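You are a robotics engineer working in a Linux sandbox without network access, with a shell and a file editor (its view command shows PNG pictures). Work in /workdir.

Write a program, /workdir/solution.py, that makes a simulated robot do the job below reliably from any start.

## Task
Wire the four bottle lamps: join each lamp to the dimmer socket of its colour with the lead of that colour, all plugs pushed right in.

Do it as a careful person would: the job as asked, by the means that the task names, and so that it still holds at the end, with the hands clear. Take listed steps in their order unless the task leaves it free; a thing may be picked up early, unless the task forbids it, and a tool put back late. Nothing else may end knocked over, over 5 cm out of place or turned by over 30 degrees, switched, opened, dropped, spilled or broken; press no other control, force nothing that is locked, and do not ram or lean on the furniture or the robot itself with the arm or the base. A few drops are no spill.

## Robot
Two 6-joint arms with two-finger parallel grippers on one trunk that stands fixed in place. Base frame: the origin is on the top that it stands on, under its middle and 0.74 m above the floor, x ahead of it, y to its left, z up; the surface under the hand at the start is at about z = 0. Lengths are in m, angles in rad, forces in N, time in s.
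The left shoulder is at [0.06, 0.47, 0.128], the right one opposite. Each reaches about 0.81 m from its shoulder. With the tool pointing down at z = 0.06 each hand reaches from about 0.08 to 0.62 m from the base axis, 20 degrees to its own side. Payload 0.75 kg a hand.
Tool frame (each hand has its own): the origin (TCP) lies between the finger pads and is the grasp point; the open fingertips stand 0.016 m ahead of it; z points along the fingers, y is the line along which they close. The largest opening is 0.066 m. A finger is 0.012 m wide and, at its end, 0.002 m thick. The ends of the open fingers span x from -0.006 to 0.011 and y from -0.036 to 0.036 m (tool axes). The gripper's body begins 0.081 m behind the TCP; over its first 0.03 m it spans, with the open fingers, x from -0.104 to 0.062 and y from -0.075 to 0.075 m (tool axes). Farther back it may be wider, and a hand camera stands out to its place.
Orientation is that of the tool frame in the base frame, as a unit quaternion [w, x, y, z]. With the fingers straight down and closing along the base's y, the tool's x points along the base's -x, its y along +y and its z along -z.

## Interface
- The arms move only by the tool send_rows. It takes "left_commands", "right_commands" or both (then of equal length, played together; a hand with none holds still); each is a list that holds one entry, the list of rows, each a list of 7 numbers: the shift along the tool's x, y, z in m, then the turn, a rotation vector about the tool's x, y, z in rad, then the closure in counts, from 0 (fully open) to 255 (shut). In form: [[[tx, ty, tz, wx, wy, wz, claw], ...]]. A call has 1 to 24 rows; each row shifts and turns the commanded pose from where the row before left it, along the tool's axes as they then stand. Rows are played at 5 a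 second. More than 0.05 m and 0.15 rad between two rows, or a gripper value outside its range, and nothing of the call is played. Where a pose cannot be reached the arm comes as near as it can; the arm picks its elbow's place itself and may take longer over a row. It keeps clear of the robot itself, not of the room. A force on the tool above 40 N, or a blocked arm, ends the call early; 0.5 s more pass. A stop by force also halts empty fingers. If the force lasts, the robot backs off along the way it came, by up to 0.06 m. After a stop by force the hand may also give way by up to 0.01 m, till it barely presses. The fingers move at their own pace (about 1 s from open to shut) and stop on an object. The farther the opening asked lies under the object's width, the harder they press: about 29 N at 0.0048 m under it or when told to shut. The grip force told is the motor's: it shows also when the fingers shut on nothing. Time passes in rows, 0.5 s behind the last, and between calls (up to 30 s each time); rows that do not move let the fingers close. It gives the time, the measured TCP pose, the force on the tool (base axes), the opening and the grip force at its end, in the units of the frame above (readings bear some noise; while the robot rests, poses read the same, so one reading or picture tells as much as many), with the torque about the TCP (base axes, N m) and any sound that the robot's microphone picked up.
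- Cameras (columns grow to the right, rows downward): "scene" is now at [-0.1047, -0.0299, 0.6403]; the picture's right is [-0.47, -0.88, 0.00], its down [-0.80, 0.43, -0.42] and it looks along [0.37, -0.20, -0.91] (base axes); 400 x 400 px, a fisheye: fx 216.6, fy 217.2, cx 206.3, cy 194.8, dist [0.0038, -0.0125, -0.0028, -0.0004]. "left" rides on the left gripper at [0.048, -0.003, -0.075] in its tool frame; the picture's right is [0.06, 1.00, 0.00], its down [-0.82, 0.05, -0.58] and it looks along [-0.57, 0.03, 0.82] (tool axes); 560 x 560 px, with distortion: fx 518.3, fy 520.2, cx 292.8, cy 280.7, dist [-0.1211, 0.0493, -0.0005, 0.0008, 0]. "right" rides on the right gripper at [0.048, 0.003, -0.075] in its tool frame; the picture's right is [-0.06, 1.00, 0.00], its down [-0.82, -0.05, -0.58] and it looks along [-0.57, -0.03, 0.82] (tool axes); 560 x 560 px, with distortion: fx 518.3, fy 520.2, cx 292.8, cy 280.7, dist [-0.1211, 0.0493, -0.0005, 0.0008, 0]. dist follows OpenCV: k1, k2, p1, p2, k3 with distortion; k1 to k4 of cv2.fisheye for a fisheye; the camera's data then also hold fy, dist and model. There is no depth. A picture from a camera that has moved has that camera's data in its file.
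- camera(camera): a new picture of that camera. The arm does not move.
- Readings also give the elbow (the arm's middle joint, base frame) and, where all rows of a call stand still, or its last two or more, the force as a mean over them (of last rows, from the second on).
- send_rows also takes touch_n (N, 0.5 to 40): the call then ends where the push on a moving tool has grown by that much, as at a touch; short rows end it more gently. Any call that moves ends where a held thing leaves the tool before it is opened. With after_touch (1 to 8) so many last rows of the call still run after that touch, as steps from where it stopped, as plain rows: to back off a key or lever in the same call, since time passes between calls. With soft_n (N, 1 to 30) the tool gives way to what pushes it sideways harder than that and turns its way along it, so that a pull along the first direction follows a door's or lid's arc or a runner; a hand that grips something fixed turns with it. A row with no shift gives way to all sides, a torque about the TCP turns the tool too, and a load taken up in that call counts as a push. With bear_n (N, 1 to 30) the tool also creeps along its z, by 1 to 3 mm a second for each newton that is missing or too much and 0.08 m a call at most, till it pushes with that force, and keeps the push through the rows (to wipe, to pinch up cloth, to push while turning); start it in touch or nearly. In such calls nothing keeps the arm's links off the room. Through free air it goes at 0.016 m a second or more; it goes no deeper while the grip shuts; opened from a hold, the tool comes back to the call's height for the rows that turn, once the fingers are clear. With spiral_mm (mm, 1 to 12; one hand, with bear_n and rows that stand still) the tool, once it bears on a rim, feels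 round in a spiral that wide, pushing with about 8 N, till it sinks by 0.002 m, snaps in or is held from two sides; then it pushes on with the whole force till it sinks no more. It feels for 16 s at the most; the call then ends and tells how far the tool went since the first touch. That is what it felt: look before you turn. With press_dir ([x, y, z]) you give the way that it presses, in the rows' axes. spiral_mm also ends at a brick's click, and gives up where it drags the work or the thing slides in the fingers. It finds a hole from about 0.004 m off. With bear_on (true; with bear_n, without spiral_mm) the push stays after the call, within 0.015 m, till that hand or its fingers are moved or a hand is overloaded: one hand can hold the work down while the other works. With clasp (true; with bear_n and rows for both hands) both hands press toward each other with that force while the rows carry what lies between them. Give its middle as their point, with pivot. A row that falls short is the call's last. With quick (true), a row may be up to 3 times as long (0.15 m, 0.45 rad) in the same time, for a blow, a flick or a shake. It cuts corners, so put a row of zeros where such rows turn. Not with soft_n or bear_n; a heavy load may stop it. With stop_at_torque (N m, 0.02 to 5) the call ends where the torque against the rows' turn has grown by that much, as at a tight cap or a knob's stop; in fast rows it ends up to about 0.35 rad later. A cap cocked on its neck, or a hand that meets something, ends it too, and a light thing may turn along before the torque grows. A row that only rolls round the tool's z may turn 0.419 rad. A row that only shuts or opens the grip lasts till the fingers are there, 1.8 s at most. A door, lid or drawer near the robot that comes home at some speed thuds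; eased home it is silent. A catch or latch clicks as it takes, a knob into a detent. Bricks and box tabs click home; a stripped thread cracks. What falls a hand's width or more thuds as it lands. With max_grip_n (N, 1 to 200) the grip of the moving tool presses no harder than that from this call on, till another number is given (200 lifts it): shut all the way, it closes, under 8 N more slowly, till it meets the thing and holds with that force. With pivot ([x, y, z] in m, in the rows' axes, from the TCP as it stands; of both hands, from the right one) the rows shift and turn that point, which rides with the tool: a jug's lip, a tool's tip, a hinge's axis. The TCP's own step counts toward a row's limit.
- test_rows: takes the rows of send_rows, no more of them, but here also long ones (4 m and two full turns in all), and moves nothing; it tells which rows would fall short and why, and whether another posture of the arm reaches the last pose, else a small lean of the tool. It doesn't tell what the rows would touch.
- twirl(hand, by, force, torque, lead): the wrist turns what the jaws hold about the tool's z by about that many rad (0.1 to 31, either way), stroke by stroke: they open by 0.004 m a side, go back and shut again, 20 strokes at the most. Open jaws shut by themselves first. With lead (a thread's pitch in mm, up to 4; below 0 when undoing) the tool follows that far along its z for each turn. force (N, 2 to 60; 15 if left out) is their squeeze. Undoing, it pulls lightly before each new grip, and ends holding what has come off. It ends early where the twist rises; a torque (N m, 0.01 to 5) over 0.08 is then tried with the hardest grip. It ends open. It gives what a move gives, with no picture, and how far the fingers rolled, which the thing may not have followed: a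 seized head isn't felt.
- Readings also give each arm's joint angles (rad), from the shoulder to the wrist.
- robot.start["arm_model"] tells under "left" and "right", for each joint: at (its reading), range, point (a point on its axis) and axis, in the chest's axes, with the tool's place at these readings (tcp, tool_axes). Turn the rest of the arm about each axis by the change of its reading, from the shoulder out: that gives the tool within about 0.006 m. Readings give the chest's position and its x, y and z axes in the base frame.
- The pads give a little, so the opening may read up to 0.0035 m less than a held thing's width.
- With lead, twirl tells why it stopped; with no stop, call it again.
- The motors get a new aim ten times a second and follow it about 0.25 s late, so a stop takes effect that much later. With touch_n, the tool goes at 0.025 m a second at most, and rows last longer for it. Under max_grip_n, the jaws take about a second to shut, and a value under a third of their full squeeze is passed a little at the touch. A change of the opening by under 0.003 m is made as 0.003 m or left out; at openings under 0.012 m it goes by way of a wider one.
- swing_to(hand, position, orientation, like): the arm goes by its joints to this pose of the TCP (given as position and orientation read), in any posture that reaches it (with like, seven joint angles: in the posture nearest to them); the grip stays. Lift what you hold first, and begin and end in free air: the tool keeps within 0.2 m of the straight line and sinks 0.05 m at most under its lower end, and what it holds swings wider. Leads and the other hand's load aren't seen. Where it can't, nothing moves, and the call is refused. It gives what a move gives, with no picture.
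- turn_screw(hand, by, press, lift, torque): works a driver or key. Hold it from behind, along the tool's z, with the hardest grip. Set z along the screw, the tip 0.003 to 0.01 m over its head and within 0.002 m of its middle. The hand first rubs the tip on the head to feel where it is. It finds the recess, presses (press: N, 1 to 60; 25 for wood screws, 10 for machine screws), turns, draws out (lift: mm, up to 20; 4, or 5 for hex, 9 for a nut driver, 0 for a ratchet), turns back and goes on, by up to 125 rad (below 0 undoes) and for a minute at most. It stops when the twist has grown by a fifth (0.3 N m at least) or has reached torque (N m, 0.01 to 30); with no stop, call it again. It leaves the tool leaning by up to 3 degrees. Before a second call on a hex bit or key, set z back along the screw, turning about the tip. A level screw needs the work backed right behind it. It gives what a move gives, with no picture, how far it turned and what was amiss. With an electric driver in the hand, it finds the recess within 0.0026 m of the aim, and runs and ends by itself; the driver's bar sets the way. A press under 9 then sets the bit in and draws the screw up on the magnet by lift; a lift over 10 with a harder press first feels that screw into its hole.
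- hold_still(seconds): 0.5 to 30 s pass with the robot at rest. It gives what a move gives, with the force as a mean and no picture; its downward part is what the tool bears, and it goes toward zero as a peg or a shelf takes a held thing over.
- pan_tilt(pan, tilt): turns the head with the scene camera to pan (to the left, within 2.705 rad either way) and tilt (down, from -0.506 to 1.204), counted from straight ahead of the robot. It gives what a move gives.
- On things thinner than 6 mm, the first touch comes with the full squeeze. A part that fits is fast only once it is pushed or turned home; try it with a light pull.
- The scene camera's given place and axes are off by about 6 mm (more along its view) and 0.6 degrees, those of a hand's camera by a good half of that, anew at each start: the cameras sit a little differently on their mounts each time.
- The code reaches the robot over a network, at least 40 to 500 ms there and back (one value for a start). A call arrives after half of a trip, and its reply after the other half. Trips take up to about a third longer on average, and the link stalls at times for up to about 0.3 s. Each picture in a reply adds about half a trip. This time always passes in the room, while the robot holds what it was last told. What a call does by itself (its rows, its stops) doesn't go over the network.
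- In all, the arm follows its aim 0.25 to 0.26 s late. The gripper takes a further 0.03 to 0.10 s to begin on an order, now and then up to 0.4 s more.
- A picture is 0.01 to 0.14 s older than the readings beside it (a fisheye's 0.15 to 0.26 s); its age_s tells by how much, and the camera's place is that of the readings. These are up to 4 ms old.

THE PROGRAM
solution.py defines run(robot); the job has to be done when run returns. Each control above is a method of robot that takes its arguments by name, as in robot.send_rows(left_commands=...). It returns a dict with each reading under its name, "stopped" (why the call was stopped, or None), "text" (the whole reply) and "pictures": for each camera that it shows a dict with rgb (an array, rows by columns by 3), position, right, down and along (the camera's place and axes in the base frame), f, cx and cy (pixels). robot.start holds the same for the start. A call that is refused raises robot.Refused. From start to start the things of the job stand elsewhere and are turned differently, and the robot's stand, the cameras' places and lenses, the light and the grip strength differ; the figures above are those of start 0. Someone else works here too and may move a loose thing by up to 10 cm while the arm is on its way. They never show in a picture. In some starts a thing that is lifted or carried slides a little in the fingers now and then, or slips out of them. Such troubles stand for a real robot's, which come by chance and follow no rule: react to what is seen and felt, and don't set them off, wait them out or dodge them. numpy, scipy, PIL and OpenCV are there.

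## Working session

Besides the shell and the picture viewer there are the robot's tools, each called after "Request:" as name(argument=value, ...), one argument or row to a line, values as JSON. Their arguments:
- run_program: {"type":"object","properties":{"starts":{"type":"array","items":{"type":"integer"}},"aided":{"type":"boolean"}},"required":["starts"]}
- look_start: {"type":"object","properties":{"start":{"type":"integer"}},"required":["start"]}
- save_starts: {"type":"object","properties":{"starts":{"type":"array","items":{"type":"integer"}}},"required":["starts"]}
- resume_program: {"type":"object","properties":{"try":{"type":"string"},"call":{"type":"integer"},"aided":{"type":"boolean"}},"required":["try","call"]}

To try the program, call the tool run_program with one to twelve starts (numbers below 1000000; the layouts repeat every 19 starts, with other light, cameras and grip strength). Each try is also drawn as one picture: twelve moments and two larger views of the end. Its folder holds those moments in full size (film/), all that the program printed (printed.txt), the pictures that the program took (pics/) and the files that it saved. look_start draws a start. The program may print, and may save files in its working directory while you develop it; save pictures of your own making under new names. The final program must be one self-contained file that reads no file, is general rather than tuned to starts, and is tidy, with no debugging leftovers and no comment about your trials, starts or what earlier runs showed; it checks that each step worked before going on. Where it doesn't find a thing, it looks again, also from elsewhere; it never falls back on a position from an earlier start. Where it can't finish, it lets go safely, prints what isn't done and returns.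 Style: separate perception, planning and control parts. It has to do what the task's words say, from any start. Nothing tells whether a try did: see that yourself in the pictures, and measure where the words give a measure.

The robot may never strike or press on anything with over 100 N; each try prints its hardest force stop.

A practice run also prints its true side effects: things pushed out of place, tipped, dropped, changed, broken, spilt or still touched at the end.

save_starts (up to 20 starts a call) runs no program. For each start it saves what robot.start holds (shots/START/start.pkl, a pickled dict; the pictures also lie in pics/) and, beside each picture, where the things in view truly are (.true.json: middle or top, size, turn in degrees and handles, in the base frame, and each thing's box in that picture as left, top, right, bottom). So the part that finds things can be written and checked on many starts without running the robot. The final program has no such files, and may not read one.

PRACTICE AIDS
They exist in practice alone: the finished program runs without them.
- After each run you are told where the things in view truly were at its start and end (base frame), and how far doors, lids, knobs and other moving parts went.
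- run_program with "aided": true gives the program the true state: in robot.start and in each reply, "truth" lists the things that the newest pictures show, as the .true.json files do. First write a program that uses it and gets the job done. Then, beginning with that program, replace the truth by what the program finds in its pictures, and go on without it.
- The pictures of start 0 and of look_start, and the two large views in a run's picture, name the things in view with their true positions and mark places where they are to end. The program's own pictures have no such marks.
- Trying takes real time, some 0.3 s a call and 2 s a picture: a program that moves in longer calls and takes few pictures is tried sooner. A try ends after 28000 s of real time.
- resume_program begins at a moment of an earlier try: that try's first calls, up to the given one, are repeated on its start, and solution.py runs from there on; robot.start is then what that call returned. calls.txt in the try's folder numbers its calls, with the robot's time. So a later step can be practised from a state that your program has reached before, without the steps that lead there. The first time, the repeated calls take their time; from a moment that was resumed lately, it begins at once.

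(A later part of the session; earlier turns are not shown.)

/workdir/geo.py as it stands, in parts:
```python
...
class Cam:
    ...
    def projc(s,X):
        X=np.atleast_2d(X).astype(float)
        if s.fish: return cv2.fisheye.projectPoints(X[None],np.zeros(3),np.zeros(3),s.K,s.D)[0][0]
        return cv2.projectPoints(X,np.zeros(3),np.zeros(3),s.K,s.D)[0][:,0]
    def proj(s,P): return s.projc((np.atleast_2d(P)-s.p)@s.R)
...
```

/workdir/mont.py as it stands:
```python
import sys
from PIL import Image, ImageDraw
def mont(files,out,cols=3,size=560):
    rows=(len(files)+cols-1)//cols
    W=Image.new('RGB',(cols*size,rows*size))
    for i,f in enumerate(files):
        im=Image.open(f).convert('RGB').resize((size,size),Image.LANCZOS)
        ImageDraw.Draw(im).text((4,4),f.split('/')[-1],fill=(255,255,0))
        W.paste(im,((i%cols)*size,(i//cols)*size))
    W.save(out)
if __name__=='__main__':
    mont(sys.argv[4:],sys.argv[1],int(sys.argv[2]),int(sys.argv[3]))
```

Request:
run_program(
  starts=[0,4,15],
  aided=true,
)

```text
start 0: the program ran to its end; ended at 65 s after 59 calls; force stops 1, the hardest at 40 N; side effects: bl blue lead a is still touched; bl yellow lead is still touched; bl blue lead is still touched; picture: runs/004_start0/film.png
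truly, at the start (base frame, m): pink lead middle [0.188, -0.016, 0.003]; yellow lead middle [0.223, -0.23, 0.004]; yellow plug middle [0.322, -0.27, 0.006], turned -75.0 degrees; blue lead middle [0.189, -0.156, 0.003]; blue plug middle [0.278, -0.227, 0.006], turned -103.0 degrees; green lead middle [0.262, -0.385, 0.003]; green plug middle [0.362, -0.331, 0.006], turned -87.0 degrees; green plug middle [0.367, -0.426, 0.006], turned -87.0 degrees; sorter base middle [0.315, 0.39, 0.051], turned -90.0 degrees; coin sorter leaflet middle [0.584, 0.39, 0.133], turned -90.0 degrees; green coin tube middle [0.208, 0.498, 0.035], turned 90.0 degrees; purple coin tube middle [0.208, 0.444, 0.035], turned 90.0 degrees; pink coin tube middle [0.208, 0.39, 0.035], turned 90.0 degrees; tube holder middle [0.208, 0.39, 0.007], turned -90.0 degrees; blue coin tube middle [0.208, 0.336, 0.035], turned 90.0 degrees; yellow coin tube middle [0.208, 0.282, 0.035], turned 90.0 degrees
truly, at the end (base frame, m): pink lead middle [0.188, -0.016, 0.003]; pink plug middle [0.3, -0.035, 0.006], turned -75.0 degrees; yellow lead middle [0.274, -0.29, 0.004]; yellow plug middle [0.388, -0.333, 0.007], turned -111.0 degrees; yellow plug middle [0.341, -0.328, 0.006], turned -91.0 degrees; blue lead middle [0.263, -0.229, 0.003]; blue plug middle [0.362, -0.309, 0.008], turned -112.0 degrees; blue plug middle [0.29, -0.296, 0.006], turned -124.0 degrees; green lead middle [0.261, -0.386, 0.003]; green plug middle [0.361, -0.34, 0.006], turned -91.0 degrees; green plug middle [0.367, -0.426, 0.006], turned -87.0 degrees; bottle-top hopper middle [0.235, 0.175, 0.028], turned 90.0 degrees; yellow coin tube middle [0.208, 0.282, 0.035], turned 90.0 degrees; blue coin tube middle [0.208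, 0.336, 0.035], turned 90.0 degrees; pink coin tube middle [0.208, 0.39, 0.035], turned 90.0 degrees; tube holder middle [0.208, 0.39, 0.007], turned -90.0 degrees
right [ 0.2  -0.4   0.22] [ 1.7 -4.1  1.3] None
right [ 0.22 -0.4   0.12] [3.4 0.4 0.3] None
right [ 0.29  -0.4    0.065] [ 0.6 -1.5  4.4] None
right [ 0.24 -0.4   0.08] [ 1.7 -0.3  0.9] None
right [ 0.2  -0.3   0.22] [-1.2 -2.5 -1.5] None
right [ 0.22 -0.3   0.12] [ 1.3 -0.2 -2.5] None
right [ 0.29  -0.3    0.065] [1.6 1.1 3.4] None
right [ 0.24 -0.3   0.08] [ 1.1 -3.1 -7.3] None
right [ 0.2  -0.2   0.22] [ 0.4 -2.6 -0.3] None
right [ 0.22 -0.2   0.12] [2.3 2.6 1.1] None
right [ 0.29  -0.2    0.065] [1.2 0.2 4. ] None
right [ 0.24 -0.2   0.08] [ 1.6 -0.6 -5.2] None
right [ 0.2  -0.1   0.22] [-1.2  1.8  0.3] None
right [ 0.22 -0.1   0.12] [-5.8  1.6 33.5] None
right [ 0.29  -0.1    0.065] [-13.6   7.9  24.6] None
right [ 0.24 -0.1   0.08] [11.9  1.6 10.1] None
right [0.2  0.   0.22] [  49.7  -96.7 -128. ] None
right [0.22 0.   0.12] [  61.4 -102.  -100.5] None
right [0.29  0.    0.065] [  -6.7 -101.7  -44.8] stopped in row 3 (right hand): the force on the tool passed its limit at 40 N (the readings are from after the stop); the commanded pose is now the measured one
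right [0.24 0.   0.08] [  22.5 -111.3  -58.4] None
right [ 0.27 -0.2   0.1 ] [ 71.5 -95.9 -77.3] None
left [0.3 0.3 0.3] [ 0.3 -0.2 -3. ] None
left [0.2  0.05 0.2 ] [-1.4  4.3 -3. ] None
left [0.22 0.   0.14] [-16.7  41.3  50.9] None
left [0.27 0.03 0.1 ] [-29.9  50.4  43.5] None
left [0.25 0.08 0.12] [-30.5  45.8  41.2] None
left [0.2 0.1 0.2] [-16.7  30.1  47.2] None
left [0.22 0.1  0.17] [-22.8  36.7  51.2] None
right [ 0.27 -0.2   0.12] [  69.  -101.3  -98.1] None

start 4: the program ran to its end; ended at 92 s after 59 calls; force stops 0; side effects: none; picture: runs/004_start4/film.png
truly, at the start (base frame, m): pink lead middle [0.209, -0.062, 0.003]; yellow lead middle [0.227, -0.205, 0.003]; yellow plug middle [0.339, -0.185, 0.006], turned -105.0 degrees; yellow plug middle [0.315, -0.278, 0.006], turned -105.0 degrees; blue lead middle [0.268, -0.4, 0.003]; blue plug middle [0.345, -0.323, 0.006], turned -73.0 degrees; blue plug middle [0.386, -0.409, 0.006], turned -71.0 degrees; green lead middle [0.259, -0.422, 0.004]; green plug middle [0.363, -0.364, 0.006], turned -83.0 degrees; green plug middle [0.36, -0.459, 0.006], turned -81.0 degrees; sorter base middle [0.315, 0.39, 0.051], turned -90.0 degrees; coin sorter leaflet middle [0.584, 0.39, 0.133], turned -90.0 degrees; green coin tube middle [0.208, 0.498, 0.035], turned 90.0 degrees; purple coin tube middle [0.208, 0.444, 0.035], turned 90.0 degrees; pink coin tube middle [0.208, 0.39, 0.035], turned 90.0 degrees; tube holder middle [0.208, 0.39, 0.007], turned -90.0 degrees
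truly, at the end (base frame, m): pink lead middle [0.209, -0.062, 0.003]; yellow lead middle [0.227, -0.205, 0.003]; yellow plug middle [0.339, -0.185, 0.006], turned -105.0 degrees; yellow plug middle [0.315, -0.278, 0.006], turned -105.0 degrees; blue lead middle [0.268, -0.4, 0.003]; blue plug middle [0.345, -0.323, 0.006], turned -73.0 degrees; green lead middle [0.259, -0.422, 0.004]; green plug middle [0.363, -0.364, 0.006], turned -83.0 degrees; bottle-top hopper middle [0.235, 0.175, 0.028], turned 90.0 degrees; yellow coin tube middle [0.208, 0.282, 0.035], turned 90.0 degrees; blue coin tube middle [0.208, 0.336, 0.035], turned 90.0 degrees; pink coin tube middle [0.208, 0.39, 0.035], turned 90.0 degrees; tube holder middle [0.208, 0.39, 0.007], turned -90.0 degrees; sorter base middle [0.315, 0.39, 0.051], turned -90.0 degrees; purple coin tube middle [0.208, 0.444, 0.035], turned 90.0 degrees
right [ 0.2  -0.4   0.22] [0.  0.  0.1] None
right [ 0.22 -0.4   0.12] [ 0.1 -0.7  0.6] None
right [ 0.29  -0.4    0.065] [1.1 0.3 3.9] None
right [ 0.24 -0.4   0.08] [1.5 1.5 1.3] None
right [ 0.2  -0.3   0.22] [-1.4 -1.9 -0.6] None
right [ 0.22 -0.3   0.12] [-0.7 -0.4  0.4] None
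right [ 0.29  -0.3    0.065] [1.4 2.  4.9] None
right [ 0.24 -0.3   0.08] [-0.3 -2.7 -4.7] None
right [ 0.2  -0.2   0.22] [-1.2 -1.7 -0.9] None
right [ 0.22 -0.2   0.12] [ 0.8 -0.8  3.3] None
right [ 0.29  -0.2    0.065] [1.1 0.3 3.7] None
right [ 0.24 -0.2   0.08] [ 2.1 -0.4 -4.2] None
right [ 0.2  -0.1   0.22] [-0.8 -2.  -0.6] None
right [ 0.22 -0.1   0.12] [-4.3 -0.5 31.3] None
right [ 0.29  -0.1    0.065] [-10.9   7.4  25.2] None
right [ 0.24 -0.1   0.08] [13.9  1.4 10. ] None
right [0.2  0.   0.22] [ 23.3 -18.6  31.4] None
right [0.22 0.   0.12] [19.2 -2.2 37.7] None
right [0.29  0.    0.065] [14.   3.5 30.2] None
right [0.24 0.   0.08] [36.2  2.6 10.9] None
right [ 0.27 -0.2   0.1 ] [  4.    1.2 -16.3] None
left [0.3 0.3 0.3] [-0.2 -0.7 -3.1] None
left [0.2  0.05 0.2 ] [-0.6  3.3 -3.1] None
left [0.22 0.   0.14] [-14.6  38.4  46.8] None
left [0.27 0.03 0.1 ] [-64.    8.2  85.2] None
left [0.25 0.08 0.12] [-39.6   6.2  78.6] None
left [0.2 0.1 0.2] [-3.2 12.6 95.3] None
left [0.22 0.1  0.17] [-12.9  10.3  94. ] None
right [ 0.27 -0.2   0.12] [  2.1  -5.2 -11.8] None

start 15: the program ran to its end; ended at 79 s after 59 calls; force stops 1, the hardest at 40 N; side effects: none; picture: runs/004_start15/film.png
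truly, at the start (base frame, m): pink lead middle [0.269, -0.005, 0.003]; yellow lead middle [0.204, -0.255, 0.004]; yellow plug middle [0.307, -0.271, 0.006], turned -68.0 degrees; blue lead middle [0.255, -0.259, 0.003]; blue plug middle [0.366, -0.237, 0.006], turned -107.0 degrees; blue plug middle [0.341, -0.338, 0.006], turned -106.0 degrees; green lead middle [0.239, -0.506, 0.003]; green plug middle [0.307, -0.414, 0.006], turned -62.0 degrees; green plug middle [0.352, -0.499, 0.006], turned -62.0 degrees; coin sorter leaflet middle [0.584, 0.39, 0.133], turned -90.0 degrees; sorter base middle [0.315, 0.39, 0.051], turned -90.0 degrees; green coin tube middle [0.208, 0.498, 0.035], turned 90.0 degrees; purple coin tube middle [0.208, 0.444, 0.035], turned 90.0 degrees; pink coin tube middle [0.208, 0.39, 0.035], turned 90.0 degrees; tube holder middle [0.208, 0.39, 0.007], turned -90.0 degrees; blue coin tube middle [0.208, 0.336, 0.035], turned 90.0 degrees
truly, at the end (base frame, m): pink lead middle [0.27, -0.006, 0.003]; yellow lead middle [0.204, -0.255, 0.004]; yellow plug middle [0.301, -0.188, 0.006], turned -77.0 degrees; yellow plug middle [0.307, -0.271, 0.006], turned -68.0 degrees; blue lead middle [0.255, -0.259, 0.003]; blue plug middle [0.366, -0.237, 0.006], turned -107.0 degrees; blue plug middle [0.341, -0.338, 0.006], turned -106.0 degrees; green lead middle [0.239, -0.506, 0.003]; green plug middle [0.307, -0.414, 0.006], turned -62.0 degrees; bottle-top hopper middle [0.235, 0.175, 0.028], turned 90.0 degrees; yellow coin tube middle [0.208, 0.282, 0.035], turned 90.0 degrees; blue coin tube middle [0.208, 0.336, 0.035], turned 90.0 degrees; pink coin tube middle [0.208, 0.39, 0.035], turned 90.0 degrees; tube holder middle [0.208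, 0.39, 0.007], turned -90.0 degrees; sorter base middle [0.315, 0.39, 0.051], turned -90.0 degrees; purple coin tube middle [0.208, 0.444, 0.035], turned 90.0 degrees
right [ 0.2  -0.4   0.22] [ 1.4 -0.3 -0.1] None
right [ 0.22 -0.4   0.12] [-0.3 -1.2  3. ] None
right [ 0.29  -0.4    0.065] [3.3 0.6 5.5] None
right [ 0.24 -0.4   0.08] [1.4 0.7 0. ] None
right [ 0.2  -0.3   0.22] [-0.6 -2.6 -1.5] None
right [ 0.22 -0.3   0.12] [ 0.9  0.2 -1.6] None
right [ 0.29  -0.3    0.065] [1.5 1.1 5.5] None
right [ 0.24 -0.3   0.08] [ 1.  -3.6 -4.4] None
right [ 0.2  -0.2   0.22] [-1.2 -1.1 -0.3] None
right [ 0.22 -0.2   0.12] [ 1.8 -0.7  3.2] None
right [ 0.29  -0.2    0.065] [1.3 1.2 5. ] None
right [ 0.24 -0.2   0.08] [ 1.5 -1.3 -4.3] None
right [ 0.2  -0.1   0.22] [-1.4 -2.6 -0.5] None
right [ 0.22 -0.1   0.12] [-5.8 -1.5 34.8] None
right [ 0.29  -0.1    0.065] [-13.2   9.2  27.8] None
right [ 0.24 -0.1   0.08] [11.9  1.6 10.7] None
right [0.2  0.   0.22] [  46.7  -88.2 -112.2] None
right [0.22 0.   0.12] [ 59.9 -88.9 -86.8] None
right [0.29  0.    0.065] [ 30.1 -87.9 -55. ] stopped in row 5 (right hand): the force on the tool passed its limit at 40 N (the readings are from after the stop); the commanded pose is now the measured one
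right [0.24 0.   0.08] [ 44.  -98.6 -64.4] None
right [ 0.27 -0.2   0.1 ] [ 60.5 -91.7 -67.1] None
left [0.3 0.3 0.3] [ 0.8 -0.2 -8.4] None
left [0.2  0.05 0.2 ] [-0.8  3.5 -1.5] None
left [0.22 0.   0.14] [-15.1  38.3  48.3] None
left [0.27 0.03 0.1 ] [-63.    9.7  86.3] None
left [0.25 0.08 0.12] [-40.8   8.7  78.6] None
left [0.2 0.1 0.2] [-5.6 14.6 94.3] None
left [0.22 0.1  0.17] [-14.1  13.1  93.5] None
right [ 0.27 -0.2   0.12] [ 55.8 -93.6 -62.4] None
```

```bash
cd /workdir; python3 - <<'EOF'
import pickle
D=pickle.load(open('runs/004_start4/log.pkl','rb'))
for i in range(12,len(D['log'])):
    e=D['log'][i]; r=e['read']; h=e['cam'] if e['cam']!='scene' else 'right'
    print(i,h,e['cmd'][h][0],r[h+'_position'],r[h+'_joint angles'],r[h+'_elbow'])
    for l in r['text'].split('\n'):
        if not l.startswith(('left_','right_','chest','head','time_s')): print('     ',l)
EOF
python3 mont.py view/m.png 4 450 $(ls runs/004_start4/pics/*.png | grep -v 000_ | tail -12)
```

```text
12 right [ 0.24 -0.2   0.08] [0.2421, -0.2004, 0.0758] [1.304, -0.106, 0.0, 2.386, -0.871, 0.754, 1.984] [0.0668, -0.4441, 0.4332]
      right joints allow a turn about the tool's z of: [1.047, -5.061]
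13 right [ 0.2  -0.1   0.22] [0.1992, -0.102, 0.2194] [1.23, 0.042, 0.0, 1.555, -0.042, 1.438, 1.019] [0.084, -0.4021, 0.4249]
      right joints allow a turn about the tool's z of: [1.92, -4.014]
14 right [ 0.22 -0.1   0.12] [0.2157, -0.1005, 0.1513] [1.339, 0.133, 0.0, 1.702, -0.353, 1.286, 1.419] [0.0831, -0.374, 0.418]
      right hand out of reach, approached as far as the arm can: row 4 (row 4: the arm would meet the robot's body; short by 0.008 m and 0.035 rad)
      right joints allow a turn about the tool's z of: [1.571, 0.0]
15 right [ 0.29  -0.1    0.065] [0.2791, -0.0926, 0.0902] [1.29, 0.253, 0.0, 1.829, -0.677, 1.005, 1.976] [0.0971, -0.3429, 0.404]
      right joints allow a turn about the tool's z of: [1.047, -4.887]
16 right [ 0.24 -0.1   0.08] [0.2539, -0.0986, 0.09] [1.339, 0.253, 0.0, 1.813, -0.616, 1.105, 1.77] [0.0909, -0.3409, 0.4039]
      right hand out of reach, approached as far as the arm can: row 3 (row 3: the arm would meet the robot's body; short by 0.011 m and 0.087 rad)
      right joints allow a turn about the tool's z of: [1.222, -4.712]
17 right [0.2  0.   0.22] [0.2233, -0.0186, 0.2514] [1.333, 0.243, 0.0, 1.218, -0.271, 1.429, 1.55] [0.09, -0.344, 0.405]
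      right joints allow a turn about the tool's z of: [1.396, -4.538]
18 right [0.22 0.   0.12] [0.2392, -0.0022, 0.1577] [1.34, 0.304, 0.0, 1.468, -0.387, 1.1, 1.714] [0.0939, -0.328, 0.3971]
      right joints allow a turn about the tool's z of: [1.222, -4.712]
19 right [0.29  0.    0.065] [0.304, 0.0035, 0.0952] [1.29, 0.698, 0.0, 1.052, -0.545, 1.471, 1.969] [0.1261, -0.2412, 0.3201]
      right joints allow a turn about the tool's z of: [1.047, -4.887]
20 right [0.24 0.   0.08] [0.2762, 0.0026, 0.0909] [1.339, 0.67, 0.0, 1.115, -0.534, 1.47, 1.812] [0.1139, -0.2429, 0.3259]
      right hand out of reach, approached as far as the arm can: row 3 (row 3: the arm would meet the robot's body; short by 0.017 m and 0.105 rad)
      right joints allow a turn about the tool's z of: [1.222, -4.712]
21 right [ 0.27 -0.2   0.1 ] [0.274, -0.1988, 0.0837] [1.225, -0.056, 0.0, 2.304, -0.867, 0.798, 2.03] [0.0738, -0.43, 0.4309]
      right joints allow a turn about the tool's z of: [1.047, -5.061]
22 left [0.2  0.05 0.2 ] [0.1994, 0.0533, 0.1969] [1.321, 0.225, 0.0, 1.391, -0.162, 1.457, 1.07] [0.0911, 0.3489, 0.4069]
      left joints allow a turn about the tool's z of: [4.014, -1.92]
23 left [0.22 0.   0.14] [0.2054, 0.0384, 0.1868] [1.337, 0.244, 0.0, 1.408, -0.213, 1.368, 1.068] [0.09, 0.343, 0.4051]
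      left hand out of reach, approached as far as the arm can: row 1 (row 1: the arm would meet the robot's body; short by 0.007 m and 0.035 rad)
      left joints allow a turn about the tool's z of: [0.349, -1.92]
24 left [0.27 0.03 0.1 ] [0.206, 0.0382, 0.1852] [1.339, 0.246, 0.0, 1.41, -0.218, 1.367, 1.068] [0.09, 0.343, 0.4051]
      left hand out of reach, approached as far as the arm can: row 1 (row 1: the arm would meet the robot's body; short by 0.017 m and 0.105 rad)
      left joints allow a turn about the tool's z of: [0.0, -1.745]
25 left [0.25 0.08 0.12] [0.2104, 0.0862, 0.1986] [1.201, 0.058, 0.0, 1.611, -0.005, 1.286, 0.588] [0.0882, 0.399, 0.424]
      left joints allow a turn about the tool's z of: [3.491, -2.443]
26 left [0.2 0.1 0.2] [0.1968, 0.1126, 0.2953] [1.129, 0.054, 0.0, 1.286, 0.148, 1.73, 0.372] [0.0921, 0.402, 0.4239]
      left joints allow a turn about the tool's z of: [3.316, -2.618]
27 left [0.22 0.1  0.17] [0.2071, 0.1103, 0.264] [0.815, -0.099, 0.0, 1.768, 0.803, 1.326, -0.962] [0.0799, 0.4489, 0.4321]
      left joints allow a turn about the tool's z of: [2.094, -4.014]
28 left [0.22 0.1  0.17] [0.2071, 0.1105, 0.2637] [0.815, -0.099, 0.0, 1.772, 0.803, 1.326, -0.962] [0.0799, 0.4489, 0.4321]
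      right joints allow a turn about the tool's z of: [2.094, -3.84]
29 right [ 0.27 -0.2   0.12] [0.2721, -0.2052, 0.1082] [0.813, -0.068, 0.0, 2.079, 0.168, 0.997, 0.876] [0.0869, -0.4421, 0.4309]
      right joints allow a turn about the tool's z of: [2.094, -3.84]
```

View /workdir/view/m.png

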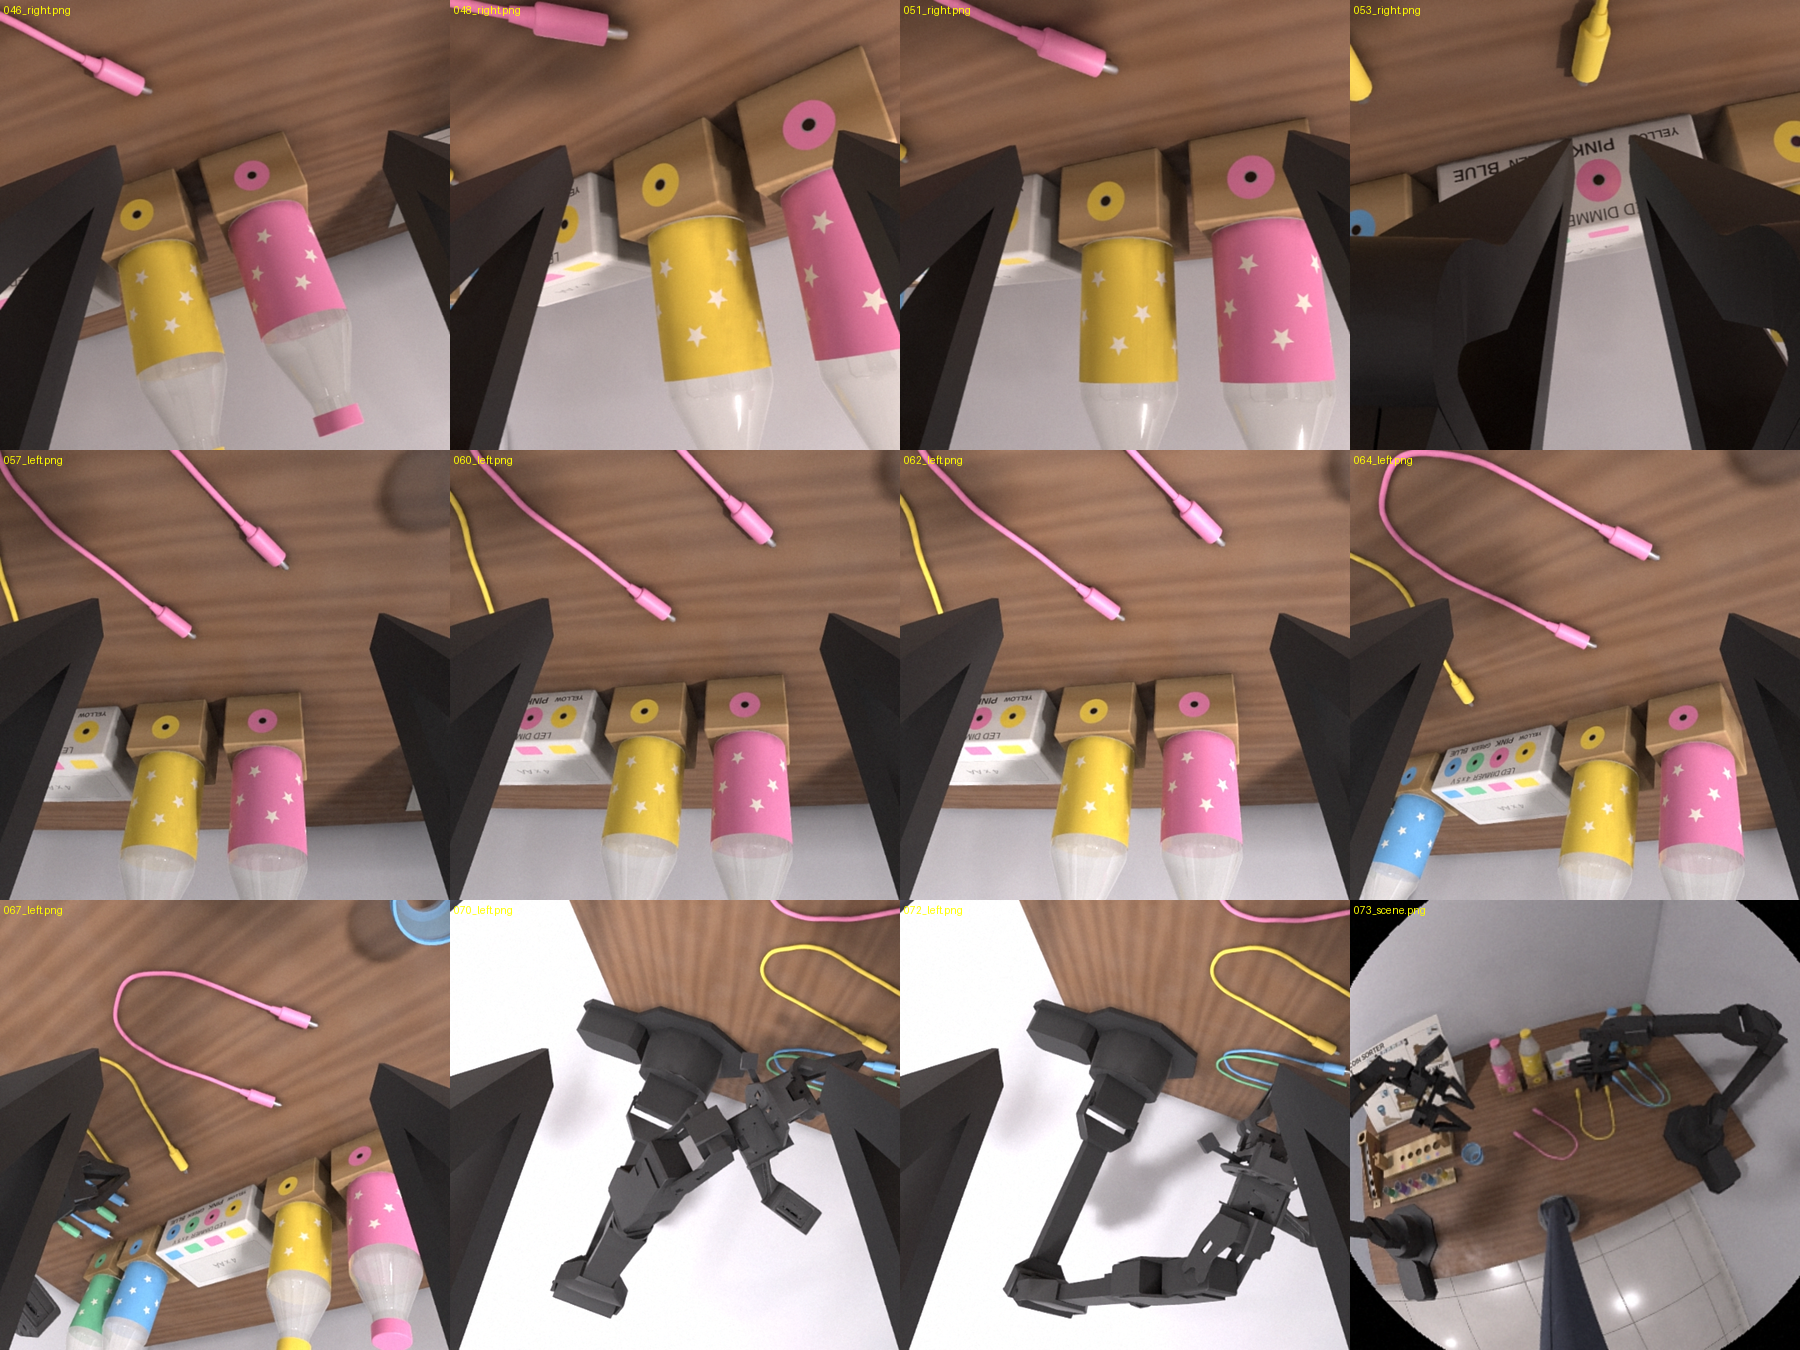

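```bash
cd /workdir; python3 -c "import matplotlib; print(matplotlib.__version__)"; python3 - <<'EOF'
import glob,cv2,numpy as np
from PIL import Image
fs=glob.glob('shots/*/pics/000_right.png')+glob.glob('runs/004_start*/pics/0[0-4]*_right.png')+glob.glob('runs/004_start*/pics/0[5-6]*_left.png')
def hist(fs):
    H=np.zeros((256,360)); C=np.zeros((256,360,3))
    for f in fs:
        im=np.array(Image.open(f).convert('RGB')); im=cv2.GaussianBlur(im,(0,0),0.8)
        hsv=cv2.cvtColor(im.astype(np.float32)/255,cv2.COLOR_RGB2HSV)
        m=hsv[...,2]>0.2
        h=(hsv[...,0][m]+60).astype(int)%360; s=(hsv[...,1][m]*255).astype(int)
        np.add.at(H,(s,h),1); np.add.at(C,(s,h),im[m])
    L=np.log1p(H)/np.log1p(H.max())
    a=cv2.applyColorMap((L*255).astype(np.uint8),cv2.COLORMAP_JET)[...,::-1]
    a=cv2.resize(a,None,fx=4,fy=2,interpolation=cv2.INTER_NEAREST).copy()
    for h in range(0,360,20):
        cv2.line(a,(h*4,0),(h*4,512),(255,255,255),1); cv2.putText(a,str((h-60)%360),(h*4+2,500),0,0.5,(255,255,255))
    for s in range(1,10): cv2.line(a,(0,int(s*51)),(1440,int(s*51)),(200,200,200),1); cv2.putText(a,str(s/10),(1400,int(s*51)),0,0.5,(255,255,255))
    return a
Image.fromarray(np.vstack([hist(fs),hist(glob.glob('shots/*/pics/000_scene.png'))])).save('view/m.png')
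EOF
```

```text
Traceback (most recent call last):
  File "<string>", line 1, in <module>
    import matplotlib; print(matplotlib.__version__)
    ^^^^^^^^^^^^^^^^^
ModuleNotFoundError: No module named 'matplotlib'
```

View /workdir/view/m.png

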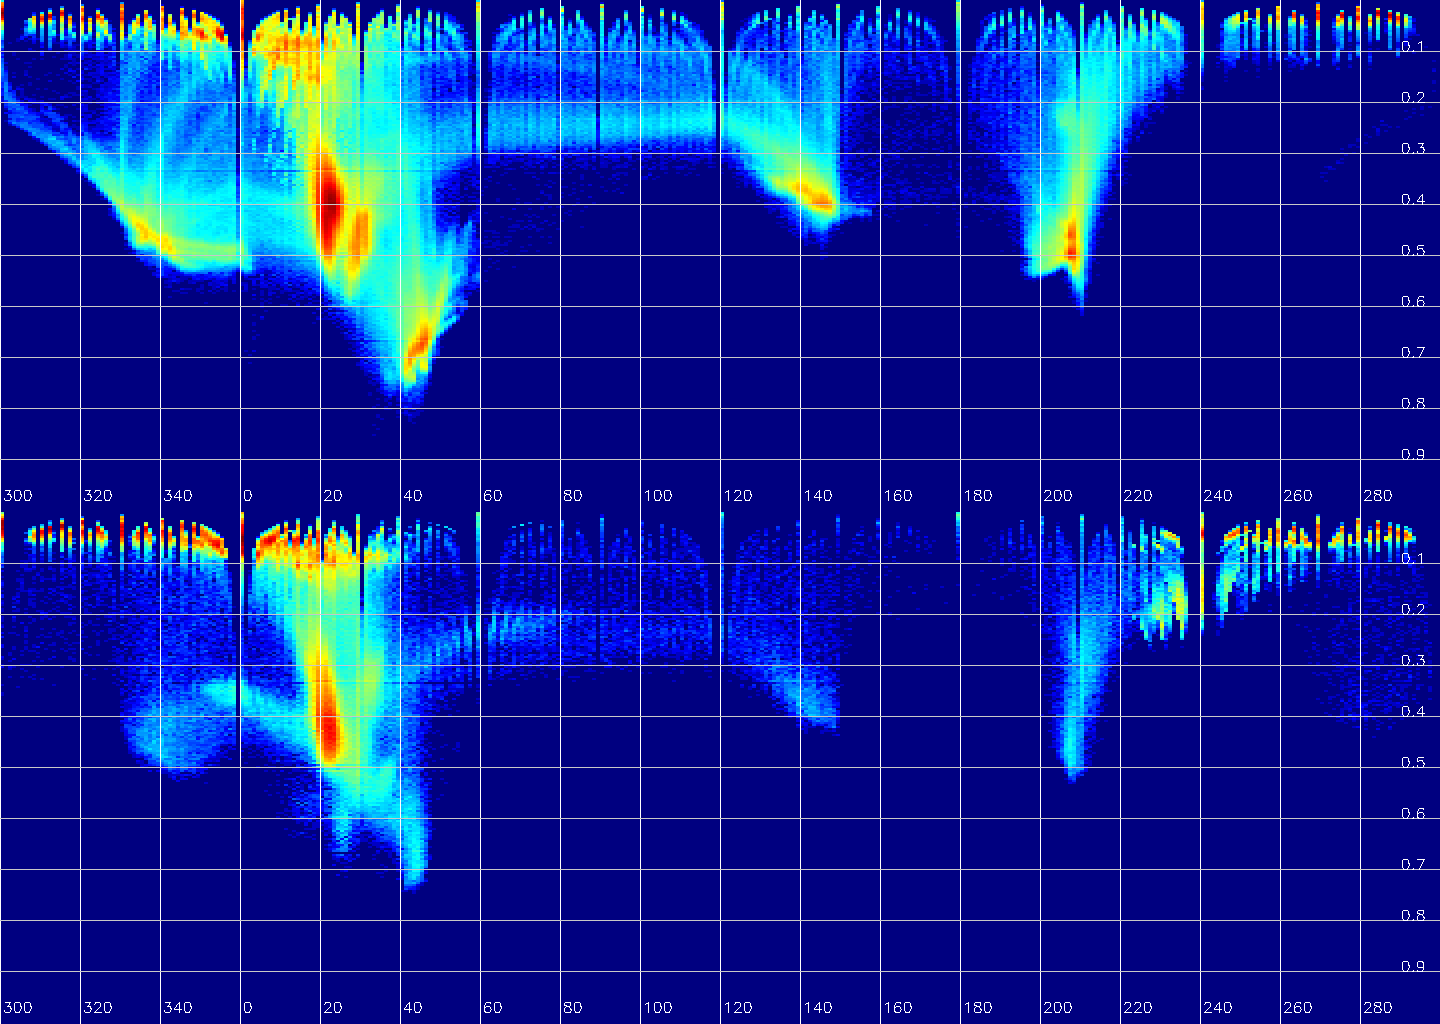

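```bash
cd /workdir; cat > det.py <<'EOF'
from geo import *
from scipy import ndimage as ndi
COL=('pink','yellow','green','blue')
def masks(rgb):
    im=cv2.GaussianBlur(rgb.astype(np.float32)/255,(0,0),0.8)
    h,s,v=cv2.split(cv2.cvtColor(im,cv2.COLOR_RGB2HSV))
    lit=v>0.2
    return dict(pink=lit&(((h>330)|(h<4))&(s>0.3)|(h>295)&(h<=330)&(s>0.17)),
      yellow=lit&(h<68)&((h>41)&(s>0.36)|(h>36)&(s>0.6)),
      green=lit&(h>85)&(h<175)&(s>0.2), blue=lit&(h>180)&(h<228)&(s>0.26))
def sample(img,uv):
    uv=np.asarray(uv,np.float32); sh=uv.shape[:-1]
    o=cv2.remap(img,uv.reshape(-1,uv.shape[-2],2) if uv.ndim>2 else uv[None],None,cv2.INTER_LINEAR,borderMode=cv2.BORDER_REPLICATE)
    return o.reshape(sh+img.shape[2:])
def edges(img,mask,pts,nrm,reach):
    """subpixel point where the mask colour ends along each outward normal"""
    st=0.25; t=np.arange(-reach-4,reach+4+1e-6,st)
    uv=pts[:,None]+t[None,:,None]*nrm[:,None]
    M=sample(mask.astype(np.float32),uv)>0.5; C=sample(img,uv)
    out=np.full(len(pts),np.nan); Bs=np.zeros((len(pts),3))
    for i in range(len(pts)):
        k=np.nonzero(M[i,:-1]&~M[i,1:])[0]; k=k[(k>=14)&(k<len(t)-15)]
        if not len(k): continue
        k=k[np.argmin(abs(t[k]))]
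        if not((uv[i,k]>4).all() and (uv[i,k]<img.shape[0]-5).all()): continue
        for it in range(2):
            F=C[i,max(k-13,0):k-8].mean(0);B=C[i,k+9:k+14].mean(0); d=F-B
            if d@d<1e-3: k=-1;break
            a=np.clip((C[i,k-9:k+10]-B)@d/(d@d),0,1)
            e=t[k-9]-st/2+a.sum()*st
            k=int(np.clip(round((e-t[0])/st),14,len(t)-15))
        if k>=0: out[i]=e; Bs[i]=B
    return out,Bs
def holes(rgb,M):
    img=rgb.astype(np.float32)/255; v=cv2.GaussianBlur(img,(0,0),0.6).max(2); out=[]
    for c in COL:
        lab,n=ndi.label(~M[c])
        for i,sl in enumerate(ndi.find_objects(lab)):
            m=lab[sl]==i+1; A=m.sum()
            if A<4 or A>2500: continue
            if min(sl[0].start,sl[1].start)<4 or max(sl[0].stop,sl[1].stop)>556: continue
            s2=(slice(sl[0].start-3,sl[0].stop+3),slice(sl[1].start-3,sl[1].stop+3))
            m=ndi.binary_dilation(lab[s2]==i+1,iterations=1); ring=ndi.binary_dilation(m,iterations=2)&~m
            b=np.median(v[s2][ring]); lo=v[s2][m].min()
            if lo>0.55*b: continue
            w=np.clip((0.5*(b+lo)+0.15*(b-lo)-v[s2])/(0.3*(b-lo)),0,1)*m
            yy,xx=np.mgrid[s2]; out.append((c,np.array([(w*xx).sum(),(w*yy).sum()])/w.sum(),w.sum()))
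    return out
def plugblobs(cam,M,res=0.001):
    xs=np.arange(0.1,0.5,res); ys=np.arange(-0.62,0.25,res)
    X,Y=np.meshgrid(xs,ys,indexing='ij'); P=np.stack([X,Y,X*0+0.006],-1).reshape(-1,3)
    Pc=(P-cam.p)@cam.R; ok=(Pc[:,2]>0.03)&(np.hypot(Pc[:,0],Pc[:,1])<0.9*Pc[:,2])
    uv=np.full((len(P),2),-9,np.float32); uv[ok]=cam.projc(Pc[ok]); uv=uv.reshape(X.shape+(2,))
    out=[]
    for c in COL:
        T=cv2.remap(M[c].astype(np.float32),uv,None,cv2.INTER_LINEAR)>0.5
        O=cv2.morphologyEx(T.astype(np.uint8),cv2.MORPH_OPEN,cv2.getStructuringElement(cv2.MORPH_ELLIPSE,(9,9)))
        n,lab,st,ce=cv2.connectedComponentsWithStats(O)
        for i in range(1,n):
            if 200<st[i,4]<900:
                m=lab==i
                u=uv[m]
                if u.min()<6 or u.max()>553: continue
                p=np.array([X[m].mean(),Y[m].mean(),0.006]); out.append((c,cam.proj(p)[0],p,st[i,4]))
    return out
EOF
python3 - <<'EOF'
from det import *
from PIL import Image
D=pickle.load(open('runs/004_start4/log.pkl','rb'))['log']
ims=[]
for e in D[1:21]:
    cam=Cam(e['pic']); M=masks(cam.rgb); im=cam.rgb.copy()
    for c in COL:
        cs,_=cv2.findContours(M[c].astype(np.uint8),cv2.RETR_LIST,cv2.CHAIN_APPROX_NONE); cv2.drawContours(im,cs,-1,(255,255,255),1)
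    for c,u,a in holes(cam.rgb,M): cv2.circle(im,tuple(u.round().astype(int)),14,(255,0,0),2)
    for c,u,p,a in plugblobs(cam,M): cv2.circle(im,tuple(u.round().astype(int)),8,(0,0,0),2)
    ims.append(cv2.resize(im,(380,380),interpolation=cv2.INTER_AREA))
Image.fromarray(np.vstack([np.hstack(ims[i:i+5]) for i in range(0,20,5)])).save('view/m.png')
EOF
```

```text
(no output)
```

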